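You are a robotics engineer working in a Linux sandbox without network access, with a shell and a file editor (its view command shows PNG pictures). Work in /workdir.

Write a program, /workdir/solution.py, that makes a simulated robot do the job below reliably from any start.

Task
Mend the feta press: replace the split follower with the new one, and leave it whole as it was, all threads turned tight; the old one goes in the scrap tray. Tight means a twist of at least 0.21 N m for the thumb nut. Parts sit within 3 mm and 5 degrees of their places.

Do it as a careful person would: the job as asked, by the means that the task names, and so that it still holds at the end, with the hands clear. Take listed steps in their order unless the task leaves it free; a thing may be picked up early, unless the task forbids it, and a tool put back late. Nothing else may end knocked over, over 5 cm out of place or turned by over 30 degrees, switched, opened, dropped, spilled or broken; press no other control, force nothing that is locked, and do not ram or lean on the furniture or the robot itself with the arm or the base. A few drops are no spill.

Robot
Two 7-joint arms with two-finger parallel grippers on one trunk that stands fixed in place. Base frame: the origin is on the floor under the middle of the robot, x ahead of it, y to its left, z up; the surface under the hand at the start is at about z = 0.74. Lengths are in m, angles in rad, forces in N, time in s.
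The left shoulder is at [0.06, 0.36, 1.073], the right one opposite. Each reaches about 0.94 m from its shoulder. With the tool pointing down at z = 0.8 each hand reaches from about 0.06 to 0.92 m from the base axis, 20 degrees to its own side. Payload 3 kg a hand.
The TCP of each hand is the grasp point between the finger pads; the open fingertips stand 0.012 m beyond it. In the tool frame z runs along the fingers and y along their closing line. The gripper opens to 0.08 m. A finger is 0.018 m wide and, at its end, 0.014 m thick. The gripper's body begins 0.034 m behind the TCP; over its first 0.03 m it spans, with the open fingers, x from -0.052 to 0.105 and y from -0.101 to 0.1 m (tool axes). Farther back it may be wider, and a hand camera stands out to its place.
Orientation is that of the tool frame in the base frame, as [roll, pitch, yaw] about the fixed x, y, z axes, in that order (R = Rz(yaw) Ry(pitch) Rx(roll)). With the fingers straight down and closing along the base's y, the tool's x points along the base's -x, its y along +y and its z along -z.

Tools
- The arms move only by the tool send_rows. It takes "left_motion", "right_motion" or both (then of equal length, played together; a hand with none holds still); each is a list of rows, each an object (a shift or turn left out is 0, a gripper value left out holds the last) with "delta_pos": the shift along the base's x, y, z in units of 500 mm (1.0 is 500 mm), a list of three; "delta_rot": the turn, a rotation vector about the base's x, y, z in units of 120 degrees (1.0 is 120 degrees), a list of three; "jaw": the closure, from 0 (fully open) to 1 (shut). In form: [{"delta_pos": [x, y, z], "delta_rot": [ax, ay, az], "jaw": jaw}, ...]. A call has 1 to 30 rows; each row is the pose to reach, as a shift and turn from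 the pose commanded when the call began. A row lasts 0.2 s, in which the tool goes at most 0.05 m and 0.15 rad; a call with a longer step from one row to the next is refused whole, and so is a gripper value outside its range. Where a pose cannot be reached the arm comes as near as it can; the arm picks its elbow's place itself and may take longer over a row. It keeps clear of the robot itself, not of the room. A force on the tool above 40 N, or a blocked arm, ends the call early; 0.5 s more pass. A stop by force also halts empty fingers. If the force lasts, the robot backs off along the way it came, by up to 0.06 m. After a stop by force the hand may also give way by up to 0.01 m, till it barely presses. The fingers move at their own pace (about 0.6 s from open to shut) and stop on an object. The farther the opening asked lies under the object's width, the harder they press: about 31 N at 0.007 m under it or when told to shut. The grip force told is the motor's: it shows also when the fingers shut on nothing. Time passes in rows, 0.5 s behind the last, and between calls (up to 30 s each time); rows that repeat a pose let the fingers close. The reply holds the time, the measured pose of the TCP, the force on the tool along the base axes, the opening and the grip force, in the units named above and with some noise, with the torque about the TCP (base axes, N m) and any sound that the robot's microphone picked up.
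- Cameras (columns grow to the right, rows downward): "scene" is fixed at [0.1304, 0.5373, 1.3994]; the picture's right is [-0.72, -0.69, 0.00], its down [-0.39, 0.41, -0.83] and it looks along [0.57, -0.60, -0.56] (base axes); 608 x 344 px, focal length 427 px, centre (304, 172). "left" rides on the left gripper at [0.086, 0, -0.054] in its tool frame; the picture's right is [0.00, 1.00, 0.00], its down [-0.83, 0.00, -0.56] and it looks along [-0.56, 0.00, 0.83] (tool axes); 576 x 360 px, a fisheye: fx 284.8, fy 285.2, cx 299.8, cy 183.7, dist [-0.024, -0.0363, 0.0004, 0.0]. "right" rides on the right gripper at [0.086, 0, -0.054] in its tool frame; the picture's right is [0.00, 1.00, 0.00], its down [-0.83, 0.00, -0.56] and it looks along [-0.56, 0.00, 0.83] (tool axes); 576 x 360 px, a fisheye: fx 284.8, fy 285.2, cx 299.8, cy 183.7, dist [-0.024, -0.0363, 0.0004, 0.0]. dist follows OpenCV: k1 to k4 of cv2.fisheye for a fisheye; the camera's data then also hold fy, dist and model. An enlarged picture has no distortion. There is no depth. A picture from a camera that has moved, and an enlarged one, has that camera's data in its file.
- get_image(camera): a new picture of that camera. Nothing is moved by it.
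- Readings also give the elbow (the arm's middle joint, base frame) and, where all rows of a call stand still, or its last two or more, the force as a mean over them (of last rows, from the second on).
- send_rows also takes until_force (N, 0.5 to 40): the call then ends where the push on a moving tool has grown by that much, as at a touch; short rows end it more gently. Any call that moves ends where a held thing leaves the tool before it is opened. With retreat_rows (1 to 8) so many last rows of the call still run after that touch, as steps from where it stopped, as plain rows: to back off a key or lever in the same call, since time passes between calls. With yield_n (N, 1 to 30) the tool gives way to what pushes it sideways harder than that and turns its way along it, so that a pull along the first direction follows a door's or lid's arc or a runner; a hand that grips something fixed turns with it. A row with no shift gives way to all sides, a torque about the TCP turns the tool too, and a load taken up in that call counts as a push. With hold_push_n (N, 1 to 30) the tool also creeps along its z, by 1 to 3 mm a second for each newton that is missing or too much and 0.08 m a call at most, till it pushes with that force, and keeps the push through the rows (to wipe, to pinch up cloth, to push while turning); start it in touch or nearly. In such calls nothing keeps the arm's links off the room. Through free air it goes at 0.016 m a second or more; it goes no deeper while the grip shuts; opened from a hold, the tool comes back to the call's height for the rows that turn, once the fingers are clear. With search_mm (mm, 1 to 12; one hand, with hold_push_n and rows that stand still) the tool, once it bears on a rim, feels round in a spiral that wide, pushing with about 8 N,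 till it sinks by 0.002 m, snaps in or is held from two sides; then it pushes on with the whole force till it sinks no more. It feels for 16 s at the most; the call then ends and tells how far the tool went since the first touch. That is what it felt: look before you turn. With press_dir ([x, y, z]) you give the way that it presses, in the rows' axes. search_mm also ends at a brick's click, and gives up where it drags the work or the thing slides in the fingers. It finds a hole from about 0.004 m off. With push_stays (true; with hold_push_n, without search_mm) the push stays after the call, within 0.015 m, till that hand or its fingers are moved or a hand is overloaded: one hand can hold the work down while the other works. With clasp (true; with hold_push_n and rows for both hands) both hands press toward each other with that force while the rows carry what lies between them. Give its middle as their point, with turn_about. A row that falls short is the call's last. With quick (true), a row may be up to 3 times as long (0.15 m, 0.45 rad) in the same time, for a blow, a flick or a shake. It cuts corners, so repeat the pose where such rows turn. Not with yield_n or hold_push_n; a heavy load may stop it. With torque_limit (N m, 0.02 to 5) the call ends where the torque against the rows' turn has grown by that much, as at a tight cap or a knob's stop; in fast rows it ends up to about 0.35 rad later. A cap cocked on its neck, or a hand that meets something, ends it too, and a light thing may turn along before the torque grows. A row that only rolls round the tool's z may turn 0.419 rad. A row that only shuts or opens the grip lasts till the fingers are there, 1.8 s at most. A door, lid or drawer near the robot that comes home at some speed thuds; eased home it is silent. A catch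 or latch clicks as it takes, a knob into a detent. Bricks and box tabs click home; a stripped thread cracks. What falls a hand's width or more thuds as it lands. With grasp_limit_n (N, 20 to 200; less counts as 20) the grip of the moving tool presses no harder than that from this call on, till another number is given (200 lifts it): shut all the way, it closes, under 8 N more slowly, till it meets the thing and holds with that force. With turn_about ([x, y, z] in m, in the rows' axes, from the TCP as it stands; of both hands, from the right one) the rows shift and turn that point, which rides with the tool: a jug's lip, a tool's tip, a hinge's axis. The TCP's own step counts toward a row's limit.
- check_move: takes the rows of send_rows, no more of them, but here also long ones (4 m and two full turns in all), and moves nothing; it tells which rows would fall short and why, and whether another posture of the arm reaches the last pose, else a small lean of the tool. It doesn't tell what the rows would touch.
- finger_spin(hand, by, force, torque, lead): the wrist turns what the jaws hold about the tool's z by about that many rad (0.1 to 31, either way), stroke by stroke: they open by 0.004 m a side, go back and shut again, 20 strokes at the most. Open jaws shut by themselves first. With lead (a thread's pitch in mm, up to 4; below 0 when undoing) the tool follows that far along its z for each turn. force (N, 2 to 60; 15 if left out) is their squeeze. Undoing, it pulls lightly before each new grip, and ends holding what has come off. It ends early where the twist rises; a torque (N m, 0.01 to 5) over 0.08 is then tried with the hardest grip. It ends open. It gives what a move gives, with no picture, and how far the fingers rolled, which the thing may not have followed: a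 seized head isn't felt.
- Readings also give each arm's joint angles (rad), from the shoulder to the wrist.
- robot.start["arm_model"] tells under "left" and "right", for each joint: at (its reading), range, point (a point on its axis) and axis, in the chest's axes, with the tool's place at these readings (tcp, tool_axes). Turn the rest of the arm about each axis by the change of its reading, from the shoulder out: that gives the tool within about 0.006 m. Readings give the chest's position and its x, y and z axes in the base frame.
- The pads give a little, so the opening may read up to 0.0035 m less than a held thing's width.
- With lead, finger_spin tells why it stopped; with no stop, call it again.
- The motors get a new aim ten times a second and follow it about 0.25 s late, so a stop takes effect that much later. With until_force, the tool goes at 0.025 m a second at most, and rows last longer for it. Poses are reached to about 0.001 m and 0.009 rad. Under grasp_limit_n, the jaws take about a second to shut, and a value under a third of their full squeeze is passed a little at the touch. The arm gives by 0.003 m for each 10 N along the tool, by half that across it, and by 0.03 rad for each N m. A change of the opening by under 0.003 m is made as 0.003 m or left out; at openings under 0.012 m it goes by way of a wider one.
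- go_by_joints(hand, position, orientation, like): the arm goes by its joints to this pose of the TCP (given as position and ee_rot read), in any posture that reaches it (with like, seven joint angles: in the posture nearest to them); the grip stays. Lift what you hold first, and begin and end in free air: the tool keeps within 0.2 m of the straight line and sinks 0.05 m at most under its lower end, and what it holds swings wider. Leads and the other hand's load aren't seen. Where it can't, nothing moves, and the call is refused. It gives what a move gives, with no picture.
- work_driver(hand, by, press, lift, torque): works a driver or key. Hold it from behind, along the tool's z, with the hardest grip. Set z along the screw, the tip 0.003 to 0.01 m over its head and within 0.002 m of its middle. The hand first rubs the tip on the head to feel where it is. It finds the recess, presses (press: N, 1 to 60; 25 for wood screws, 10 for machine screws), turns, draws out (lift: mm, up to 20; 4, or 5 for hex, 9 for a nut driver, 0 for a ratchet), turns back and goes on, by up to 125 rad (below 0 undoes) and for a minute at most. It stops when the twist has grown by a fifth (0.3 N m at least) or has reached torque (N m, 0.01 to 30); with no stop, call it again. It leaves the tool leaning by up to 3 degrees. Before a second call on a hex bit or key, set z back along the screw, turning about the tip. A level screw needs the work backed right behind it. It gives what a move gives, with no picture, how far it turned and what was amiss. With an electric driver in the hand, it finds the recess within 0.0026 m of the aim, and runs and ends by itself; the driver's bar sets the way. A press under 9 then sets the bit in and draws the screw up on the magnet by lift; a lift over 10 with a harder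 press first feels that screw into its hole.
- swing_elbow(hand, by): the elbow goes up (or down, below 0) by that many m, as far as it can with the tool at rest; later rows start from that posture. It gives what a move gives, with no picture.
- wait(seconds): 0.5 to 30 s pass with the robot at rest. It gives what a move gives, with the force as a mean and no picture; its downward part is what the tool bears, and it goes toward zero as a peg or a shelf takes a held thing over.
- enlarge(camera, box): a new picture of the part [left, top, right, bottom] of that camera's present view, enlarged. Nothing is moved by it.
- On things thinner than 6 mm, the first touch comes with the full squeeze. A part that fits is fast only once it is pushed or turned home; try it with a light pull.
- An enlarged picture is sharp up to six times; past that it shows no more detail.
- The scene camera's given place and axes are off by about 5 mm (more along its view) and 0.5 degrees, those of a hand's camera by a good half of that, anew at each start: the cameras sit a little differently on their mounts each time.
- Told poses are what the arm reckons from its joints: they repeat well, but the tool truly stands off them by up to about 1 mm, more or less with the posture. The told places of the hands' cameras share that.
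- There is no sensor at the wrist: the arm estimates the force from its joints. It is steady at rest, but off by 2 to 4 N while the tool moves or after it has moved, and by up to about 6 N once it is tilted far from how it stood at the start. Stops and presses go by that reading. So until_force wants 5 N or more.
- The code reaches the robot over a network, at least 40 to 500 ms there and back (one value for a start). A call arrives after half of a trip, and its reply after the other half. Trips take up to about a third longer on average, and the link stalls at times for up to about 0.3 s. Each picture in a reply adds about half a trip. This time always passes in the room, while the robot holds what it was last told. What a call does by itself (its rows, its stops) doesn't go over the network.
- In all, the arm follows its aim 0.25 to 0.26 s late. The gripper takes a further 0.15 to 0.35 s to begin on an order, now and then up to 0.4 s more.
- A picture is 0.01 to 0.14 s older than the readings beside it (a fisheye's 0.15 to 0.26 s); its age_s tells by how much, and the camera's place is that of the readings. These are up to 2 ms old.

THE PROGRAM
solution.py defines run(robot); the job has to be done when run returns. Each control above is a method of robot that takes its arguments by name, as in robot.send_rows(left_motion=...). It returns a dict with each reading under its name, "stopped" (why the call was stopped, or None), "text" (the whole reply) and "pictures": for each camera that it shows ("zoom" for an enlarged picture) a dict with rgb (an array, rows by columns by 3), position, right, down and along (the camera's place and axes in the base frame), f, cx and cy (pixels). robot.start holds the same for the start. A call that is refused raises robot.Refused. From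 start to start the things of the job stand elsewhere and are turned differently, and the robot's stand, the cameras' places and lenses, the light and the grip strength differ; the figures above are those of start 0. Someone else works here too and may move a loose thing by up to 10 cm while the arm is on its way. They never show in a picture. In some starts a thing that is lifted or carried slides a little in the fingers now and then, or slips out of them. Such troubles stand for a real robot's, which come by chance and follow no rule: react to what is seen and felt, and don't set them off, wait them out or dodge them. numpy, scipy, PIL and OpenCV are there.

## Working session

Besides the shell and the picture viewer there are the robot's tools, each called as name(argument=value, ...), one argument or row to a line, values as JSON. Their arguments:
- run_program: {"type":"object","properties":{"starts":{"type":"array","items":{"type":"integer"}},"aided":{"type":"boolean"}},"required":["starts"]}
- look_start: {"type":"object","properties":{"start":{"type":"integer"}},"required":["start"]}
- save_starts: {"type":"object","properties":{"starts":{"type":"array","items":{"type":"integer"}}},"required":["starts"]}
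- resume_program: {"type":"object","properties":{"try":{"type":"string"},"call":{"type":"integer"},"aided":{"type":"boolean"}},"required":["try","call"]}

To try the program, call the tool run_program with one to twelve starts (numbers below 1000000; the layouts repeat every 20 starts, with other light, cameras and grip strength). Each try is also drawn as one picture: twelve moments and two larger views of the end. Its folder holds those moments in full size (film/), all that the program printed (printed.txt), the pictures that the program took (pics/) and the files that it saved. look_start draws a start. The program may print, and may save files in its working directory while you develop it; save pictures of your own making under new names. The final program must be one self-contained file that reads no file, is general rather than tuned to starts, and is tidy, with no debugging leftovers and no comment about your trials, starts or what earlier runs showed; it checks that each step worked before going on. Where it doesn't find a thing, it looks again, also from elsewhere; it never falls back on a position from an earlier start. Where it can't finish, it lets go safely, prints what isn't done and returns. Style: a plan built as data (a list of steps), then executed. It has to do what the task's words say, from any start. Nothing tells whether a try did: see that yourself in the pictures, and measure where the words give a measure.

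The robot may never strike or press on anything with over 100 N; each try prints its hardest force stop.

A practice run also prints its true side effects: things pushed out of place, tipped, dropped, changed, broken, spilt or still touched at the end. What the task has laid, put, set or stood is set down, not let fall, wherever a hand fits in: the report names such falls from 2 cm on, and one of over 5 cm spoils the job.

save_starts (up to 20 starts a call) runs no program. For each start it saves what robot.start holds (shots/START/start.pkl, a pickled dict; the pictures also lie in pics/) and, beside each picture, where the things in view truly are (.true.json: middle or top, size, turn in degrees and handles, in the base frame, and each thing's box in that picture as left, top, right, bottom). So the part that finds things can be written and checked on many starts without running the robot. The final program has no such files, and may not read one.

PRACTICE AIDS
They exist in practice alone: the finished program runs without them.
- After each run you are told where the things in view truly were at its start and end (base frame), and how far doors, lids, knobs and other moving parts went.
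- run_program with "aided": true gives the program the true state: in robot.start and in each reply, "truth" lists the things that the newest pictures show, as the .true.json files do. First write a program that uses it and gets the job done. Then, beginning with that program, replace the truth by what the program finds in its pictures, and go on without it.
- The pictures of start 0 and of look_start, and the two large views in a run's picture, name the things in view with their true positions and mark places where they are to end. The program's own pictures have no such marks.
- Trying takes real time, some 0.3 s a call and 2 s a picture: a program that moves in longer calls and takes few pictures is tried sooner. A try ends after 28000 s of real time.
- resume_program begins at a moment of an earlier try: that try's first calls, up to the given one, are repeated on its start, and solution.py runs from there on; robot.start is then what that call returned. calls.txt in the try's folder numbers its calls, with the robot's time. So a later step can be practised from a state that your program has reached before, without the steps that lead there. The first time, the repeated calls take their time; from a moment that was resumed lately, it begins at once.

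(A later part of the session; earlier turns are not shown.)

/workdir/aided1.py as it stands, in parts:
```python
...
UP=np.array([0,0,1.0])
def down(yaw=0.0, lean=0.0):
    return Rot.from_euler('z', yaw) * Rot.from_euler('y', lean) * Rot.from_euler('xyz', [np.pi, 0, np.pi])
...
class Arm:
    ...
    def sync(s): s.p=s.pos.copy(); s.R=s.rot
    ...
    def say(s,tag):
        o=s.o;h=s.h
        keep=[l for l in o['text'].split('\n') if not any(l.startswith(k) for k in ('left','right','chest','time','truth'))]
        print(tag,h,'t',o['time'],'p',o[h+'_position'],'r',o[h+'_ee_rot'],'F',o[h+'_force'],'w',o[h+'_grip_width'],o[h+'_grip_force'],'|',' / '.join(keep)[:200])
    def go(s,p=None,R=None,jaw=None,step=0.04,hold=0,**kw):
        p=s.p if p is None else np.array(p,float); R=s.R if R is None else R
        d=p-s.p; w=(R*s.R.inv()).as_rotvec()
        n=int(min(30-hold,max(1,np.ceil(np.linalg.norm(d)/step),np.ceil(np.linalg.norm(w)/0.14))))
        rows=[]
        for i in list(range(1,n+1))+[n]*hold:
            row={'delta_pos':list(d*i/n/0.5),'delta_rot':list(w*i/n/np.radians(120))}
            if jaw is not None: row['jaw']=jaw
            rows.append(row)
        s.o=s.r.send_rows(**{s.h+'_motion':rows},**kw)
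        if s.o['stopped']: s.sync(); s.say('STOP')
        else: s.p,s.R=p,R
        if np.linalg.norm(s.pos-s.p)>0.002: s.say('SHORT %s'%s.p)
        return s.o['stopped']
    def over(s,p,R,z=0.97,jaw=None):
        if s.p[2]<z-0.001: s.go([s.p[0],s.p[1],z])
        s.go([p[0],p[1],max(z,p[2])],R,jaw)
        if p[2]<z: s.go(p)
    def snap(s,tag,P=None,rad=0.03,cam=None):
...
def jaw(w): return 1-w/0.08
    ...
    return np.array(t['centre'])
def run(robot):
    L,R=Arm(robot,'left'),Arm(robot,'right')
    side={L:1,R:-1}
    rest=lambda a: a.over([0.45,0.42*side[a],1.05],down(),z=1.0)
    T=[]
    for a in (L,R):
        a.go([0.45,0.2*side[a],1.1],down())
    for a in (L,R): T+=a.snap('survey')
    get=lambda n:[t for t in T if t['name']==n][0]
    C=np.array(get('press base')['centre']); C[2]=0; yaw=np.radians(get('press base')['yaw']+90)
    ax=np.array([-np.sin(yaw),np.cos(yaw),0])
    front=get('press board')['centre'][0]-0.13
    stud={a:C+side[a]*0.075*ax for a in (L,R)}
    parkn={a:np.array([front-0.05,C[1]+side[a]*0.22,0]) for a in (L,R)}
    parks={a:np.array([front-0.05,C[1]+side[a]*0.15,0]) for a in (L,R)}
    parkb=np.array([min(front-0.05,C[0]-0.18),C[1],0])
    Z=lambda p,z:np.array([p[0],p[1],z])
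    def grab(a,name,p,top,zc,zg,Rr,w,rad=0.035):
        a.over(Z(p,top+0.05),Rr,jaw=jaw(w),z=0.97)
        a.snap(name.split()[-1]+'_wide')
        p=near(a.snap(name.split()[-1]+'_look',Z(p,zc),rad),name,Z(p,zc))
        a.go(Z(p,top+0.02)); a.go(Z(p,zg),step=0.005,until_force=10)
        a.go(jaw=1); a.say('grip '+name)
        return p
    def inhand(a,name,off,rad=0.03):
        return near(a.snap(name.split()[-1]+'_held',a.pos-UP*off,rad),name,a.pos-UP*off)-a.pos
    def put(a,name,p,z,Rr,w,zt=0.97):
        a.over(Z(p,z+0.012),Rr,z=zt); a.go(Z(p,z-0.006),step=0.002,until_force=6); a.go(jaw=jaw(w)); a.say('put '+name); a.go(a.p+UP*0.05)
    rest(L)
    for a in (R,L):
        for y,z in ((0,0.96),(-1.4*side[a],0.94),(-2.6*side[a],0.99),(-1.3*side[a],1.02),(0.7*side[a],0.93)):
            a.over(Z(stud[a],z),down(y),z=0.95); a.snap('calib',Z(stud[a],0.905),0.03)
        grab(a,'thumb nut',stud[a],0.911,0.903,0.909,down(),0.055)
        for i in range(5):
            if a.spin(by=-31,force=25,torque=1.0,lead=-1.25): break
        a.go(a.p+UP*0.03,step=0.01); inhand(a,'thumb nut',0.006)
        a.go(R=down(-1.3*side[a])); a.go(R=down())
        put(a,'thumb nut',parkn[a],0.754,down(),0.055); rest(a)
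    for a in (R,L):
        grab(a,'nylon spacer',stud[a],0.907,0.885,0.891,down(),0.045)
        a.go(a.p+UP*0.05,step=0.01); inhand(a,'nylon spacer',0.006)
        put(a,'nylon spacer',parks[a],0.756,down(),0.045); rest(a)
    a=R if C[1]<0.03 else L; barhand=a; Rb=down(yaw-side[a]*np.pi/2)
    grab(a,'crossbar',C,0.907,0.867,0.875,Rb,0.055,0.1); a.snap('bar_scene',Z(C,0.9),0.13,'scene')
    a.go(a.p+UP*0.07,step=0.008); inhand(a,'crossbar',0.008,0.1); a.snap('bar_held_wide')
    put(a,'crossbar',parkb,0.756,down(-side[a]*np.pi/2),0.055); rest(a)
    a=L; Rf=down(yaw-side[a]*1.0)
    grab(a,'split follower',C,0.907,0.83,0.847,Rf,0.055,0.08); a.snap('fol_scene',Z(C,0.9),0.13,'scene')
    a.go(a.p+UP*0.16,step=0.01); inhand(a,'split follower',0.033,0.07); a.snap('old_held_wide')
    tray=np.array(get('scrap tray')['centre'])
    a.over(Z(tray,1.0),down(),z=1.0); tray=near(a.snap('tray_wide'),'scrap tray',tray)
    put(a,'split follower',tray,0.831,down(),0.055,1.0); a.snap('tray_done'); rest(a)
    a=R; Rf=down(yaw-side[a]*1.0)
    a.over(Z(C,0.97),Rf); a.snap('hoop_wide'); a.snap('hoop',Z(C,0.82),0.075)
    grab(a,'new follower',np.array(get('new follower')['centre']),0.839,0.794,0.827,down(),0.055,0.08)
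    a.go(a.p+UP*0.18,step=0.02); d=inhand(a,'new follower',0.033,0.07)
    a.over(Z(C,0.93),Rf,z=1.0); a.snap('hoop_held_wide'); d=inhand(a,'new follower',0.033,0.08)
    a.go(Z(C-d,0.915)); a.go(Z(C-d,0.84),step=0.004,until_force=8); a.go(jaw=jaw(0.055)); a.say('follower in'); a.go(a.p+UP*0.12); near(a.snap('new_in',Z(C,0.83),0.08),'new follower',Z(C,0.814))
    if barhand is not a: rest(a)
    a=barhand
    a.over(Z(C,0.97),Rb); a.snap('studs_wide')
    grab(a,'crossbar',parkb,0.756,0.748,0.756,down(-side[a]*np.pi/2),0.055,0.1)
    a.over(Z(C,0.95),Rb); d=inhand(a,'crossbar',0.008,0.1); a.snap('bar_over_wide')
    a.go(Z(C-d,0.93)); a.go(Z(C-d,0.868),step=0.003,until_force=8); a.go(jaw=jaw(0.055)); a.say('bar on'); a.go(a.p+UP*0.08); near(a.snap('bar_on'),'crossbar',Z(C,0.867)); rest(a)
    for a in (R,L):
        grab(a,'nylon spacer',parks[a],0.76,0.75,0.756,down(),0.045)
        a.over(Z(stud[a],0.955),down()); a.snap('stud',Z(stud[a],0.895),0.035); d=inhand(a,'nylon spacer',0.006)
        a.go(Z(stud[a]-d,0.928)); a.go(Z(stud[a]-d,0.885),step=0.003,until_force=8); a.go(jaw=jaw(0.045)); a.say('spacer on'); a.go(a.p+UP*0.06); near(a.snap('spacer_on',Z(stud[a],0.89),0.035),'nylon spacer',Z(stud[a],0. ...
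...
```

View /workdir/v/a.png

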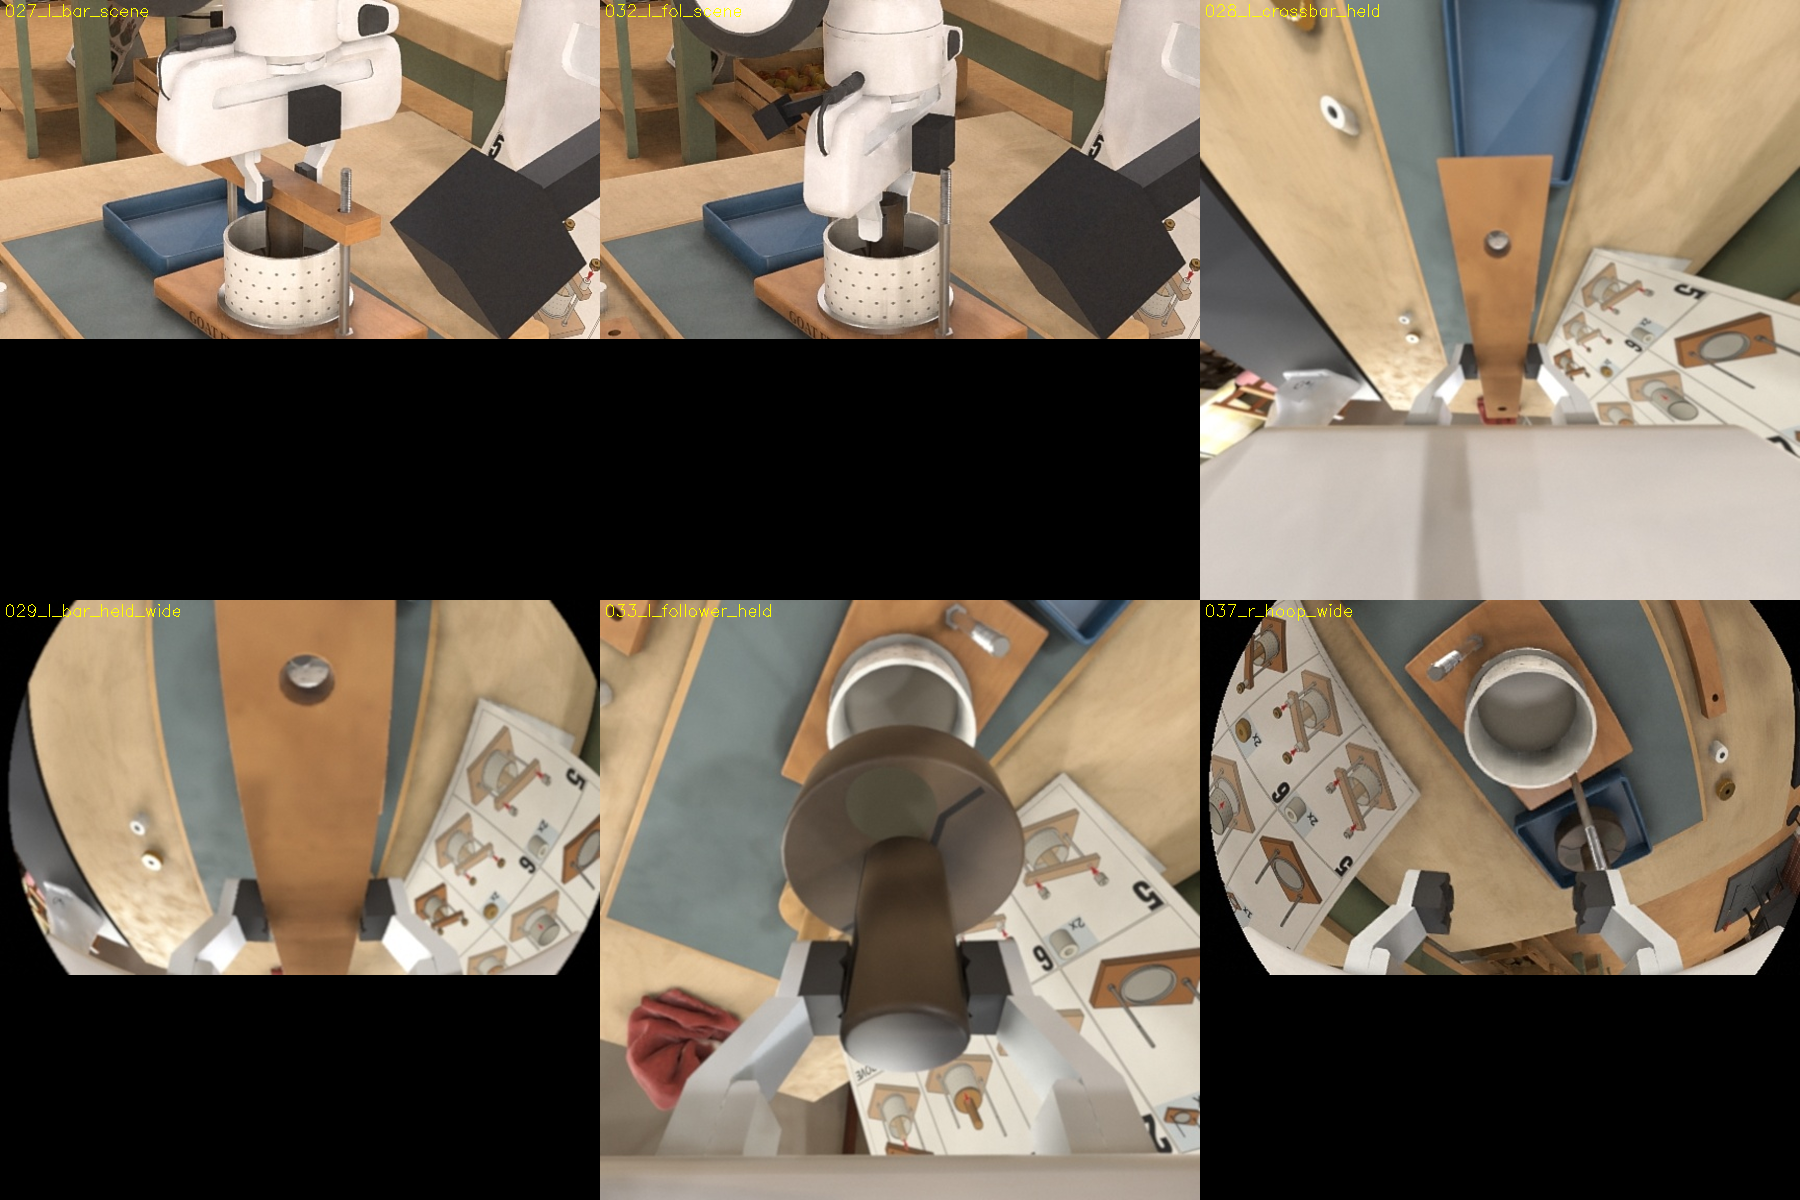

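```bash
cd /workdir; python3 - <<'E'
s=open('aided1.py').read()
head=s[:s.index('def run(robot):')]
head=head.replace("if np.linalg.norm(s.pos-s.p)>0.002: s.say('SHORT %s'%s.p)","if np.linalg.norm(s.pos-s.p)>0.003: s.say('SHORT %s'%s.p); s.sync()")
open('head1.py','w').write(head)
open('solution.py','w').write(head+'''
def run(robot):
    L,R=Arm(robot,'left'),Arm(robot,'right')
    side={L:1,R:-1}
    Z=lambda p,z:np.array([p[0],p[1],z])
    T=robot.start['truth']
    nuts=sorted([np.array(t['centre']) for t in T if t['name']=='thumb nut'],key=lambda c:c[1])
    key=int(round([t for t in T if t['name']=='press base'][0]['centre'][1]*1000))
    a,n,off,lim={161:(L,1,0,200),-124:(R,0,0,200),34:(R,0,0,20),29:(L,1,0.0015,200),136:(R,0,0.001,20),48:(R,0,0.0,20)}[key]
    n=nuts[n]+[off,0,0]; o=L if a is R else R
    o.over([0.45,0.42*side[o],1.05],down(),z=1.0)
    def j(): return a.o[a.h+'_joint angles']
    def tr(tag):
        g=robot.get_image(camera='scene')['truth']
        nn=[t for t in g if t['name']=='thumb nut' and np.linalg.norm(np.array(t['centre'])[:2]-n[:2])<0.06]
        bb=[t for t in g if t['name']=='press base']
        h=a.h;O=a.o
        print(tag,'t',O['time'],'p',O[h+'_position'],'F',O[h+'_force'],'Tz',O[h+'_wrist_torque'][2],'w',O[h+'_grip_width'],'j1,7',j()[0],j()[6],'nut',[(t['centre'],t['yaw'],t['tilt']) for t in nn],'base',[(t['centre'],t['yaw']) for t in bb],O['stopped'] and O['stopped'][:90])
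    def roll(by,dz=0,first=None,last=None,rate=0.4,**kw):
        k=int(np.ceil(abs(by)/rate)); rows=[]
        if first is not None: rows.append({'jaw':first})
        rows+=[{'delta_pos':[0,0,dz*i/k/0.5],'delta_rot':[0,0,by*i/k/np.radians(120)]} for i in range(1,k+1)]
        if last is not None: rows+=[dict(rows[-1]),dict(rows[-1],jaw=last)]
        try: a.o=robot.send_rows(**{a.h+'_motion':rows},**kw)
        except robot.Refused as e:
            print('refused',e)
            if dz==0: raise
            return roll(by,0,first,last,rate,**kw)
        if a.o['stopped']: a.sync()
        else: a.p=a.p+UP*dz; a.R=Rot.from_rotvec([0,0,by])*a.R
        return a.o['stopped']
    sg=side[a]
    def yaw_to(q): return (q-j()[6])*sg
    mid=-0.785; S=4.0
    a.over(Z(n,0.96),down(),jaw=jaw(0.046))
    roll(yaw_to(mid)-S/2); tr('wound')
    a.go(Z(n,0.909),step=0.01)
    lead=0.00125*S/2/np.pi
    for i in range(11):
        roll(S,lead,first=1,grasp_limit_n=200 if i==0 else lim); tr(f'undo{i}')
        if i==10: break
        z0=a.p[2]
        roll(-S,0,first=jaw(0.042))
        if a.p[2]<0.909+(i+1)*lead-0.0003: a.go(Z(a.p,0.909+min((i+1)*lead,0.0078)))
    for k in range(3):
        a.go(a.p+UP*0.004,step=0.002); tr('pull')
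    a.go(a.p+UP*0.02); tr('up'); a.snap('held',a.pos-UP*0.006,0.03)
    roll(yaw_to(mid)+S/2); tr('wound')
    a.go(Z(a.p,0.926)); a.go(Z(a.p,0.91),step=0.001,until_force=6); tr('touch')
    z0=a.p[2]
    for i in range(14):
        st=roll(-S,-lead,first=1,torque_limit=0.25,grasp_limit_n=20); tr(f'do{i}')
        if st: break
        roll(S,0,first=jaw(0.042))
        if a.p[2]>z0-(i+1)*lead+0.0003: a.go(Z(a.p,max(0.909,z0-(i+1)*lead)))
    a.go(jaw=jaw(0.042)); roll(yaw_to(mid)); tr('free')
    for i in range(2):
        roll(-0.6,0,first=1,rate=0.03,torque_limit=0.35,grasp_limit_n=200); tr('tight')
        a.go(jaw=jaw(0.042)); tr('open')
''')
E
```

```text
(no output)
```

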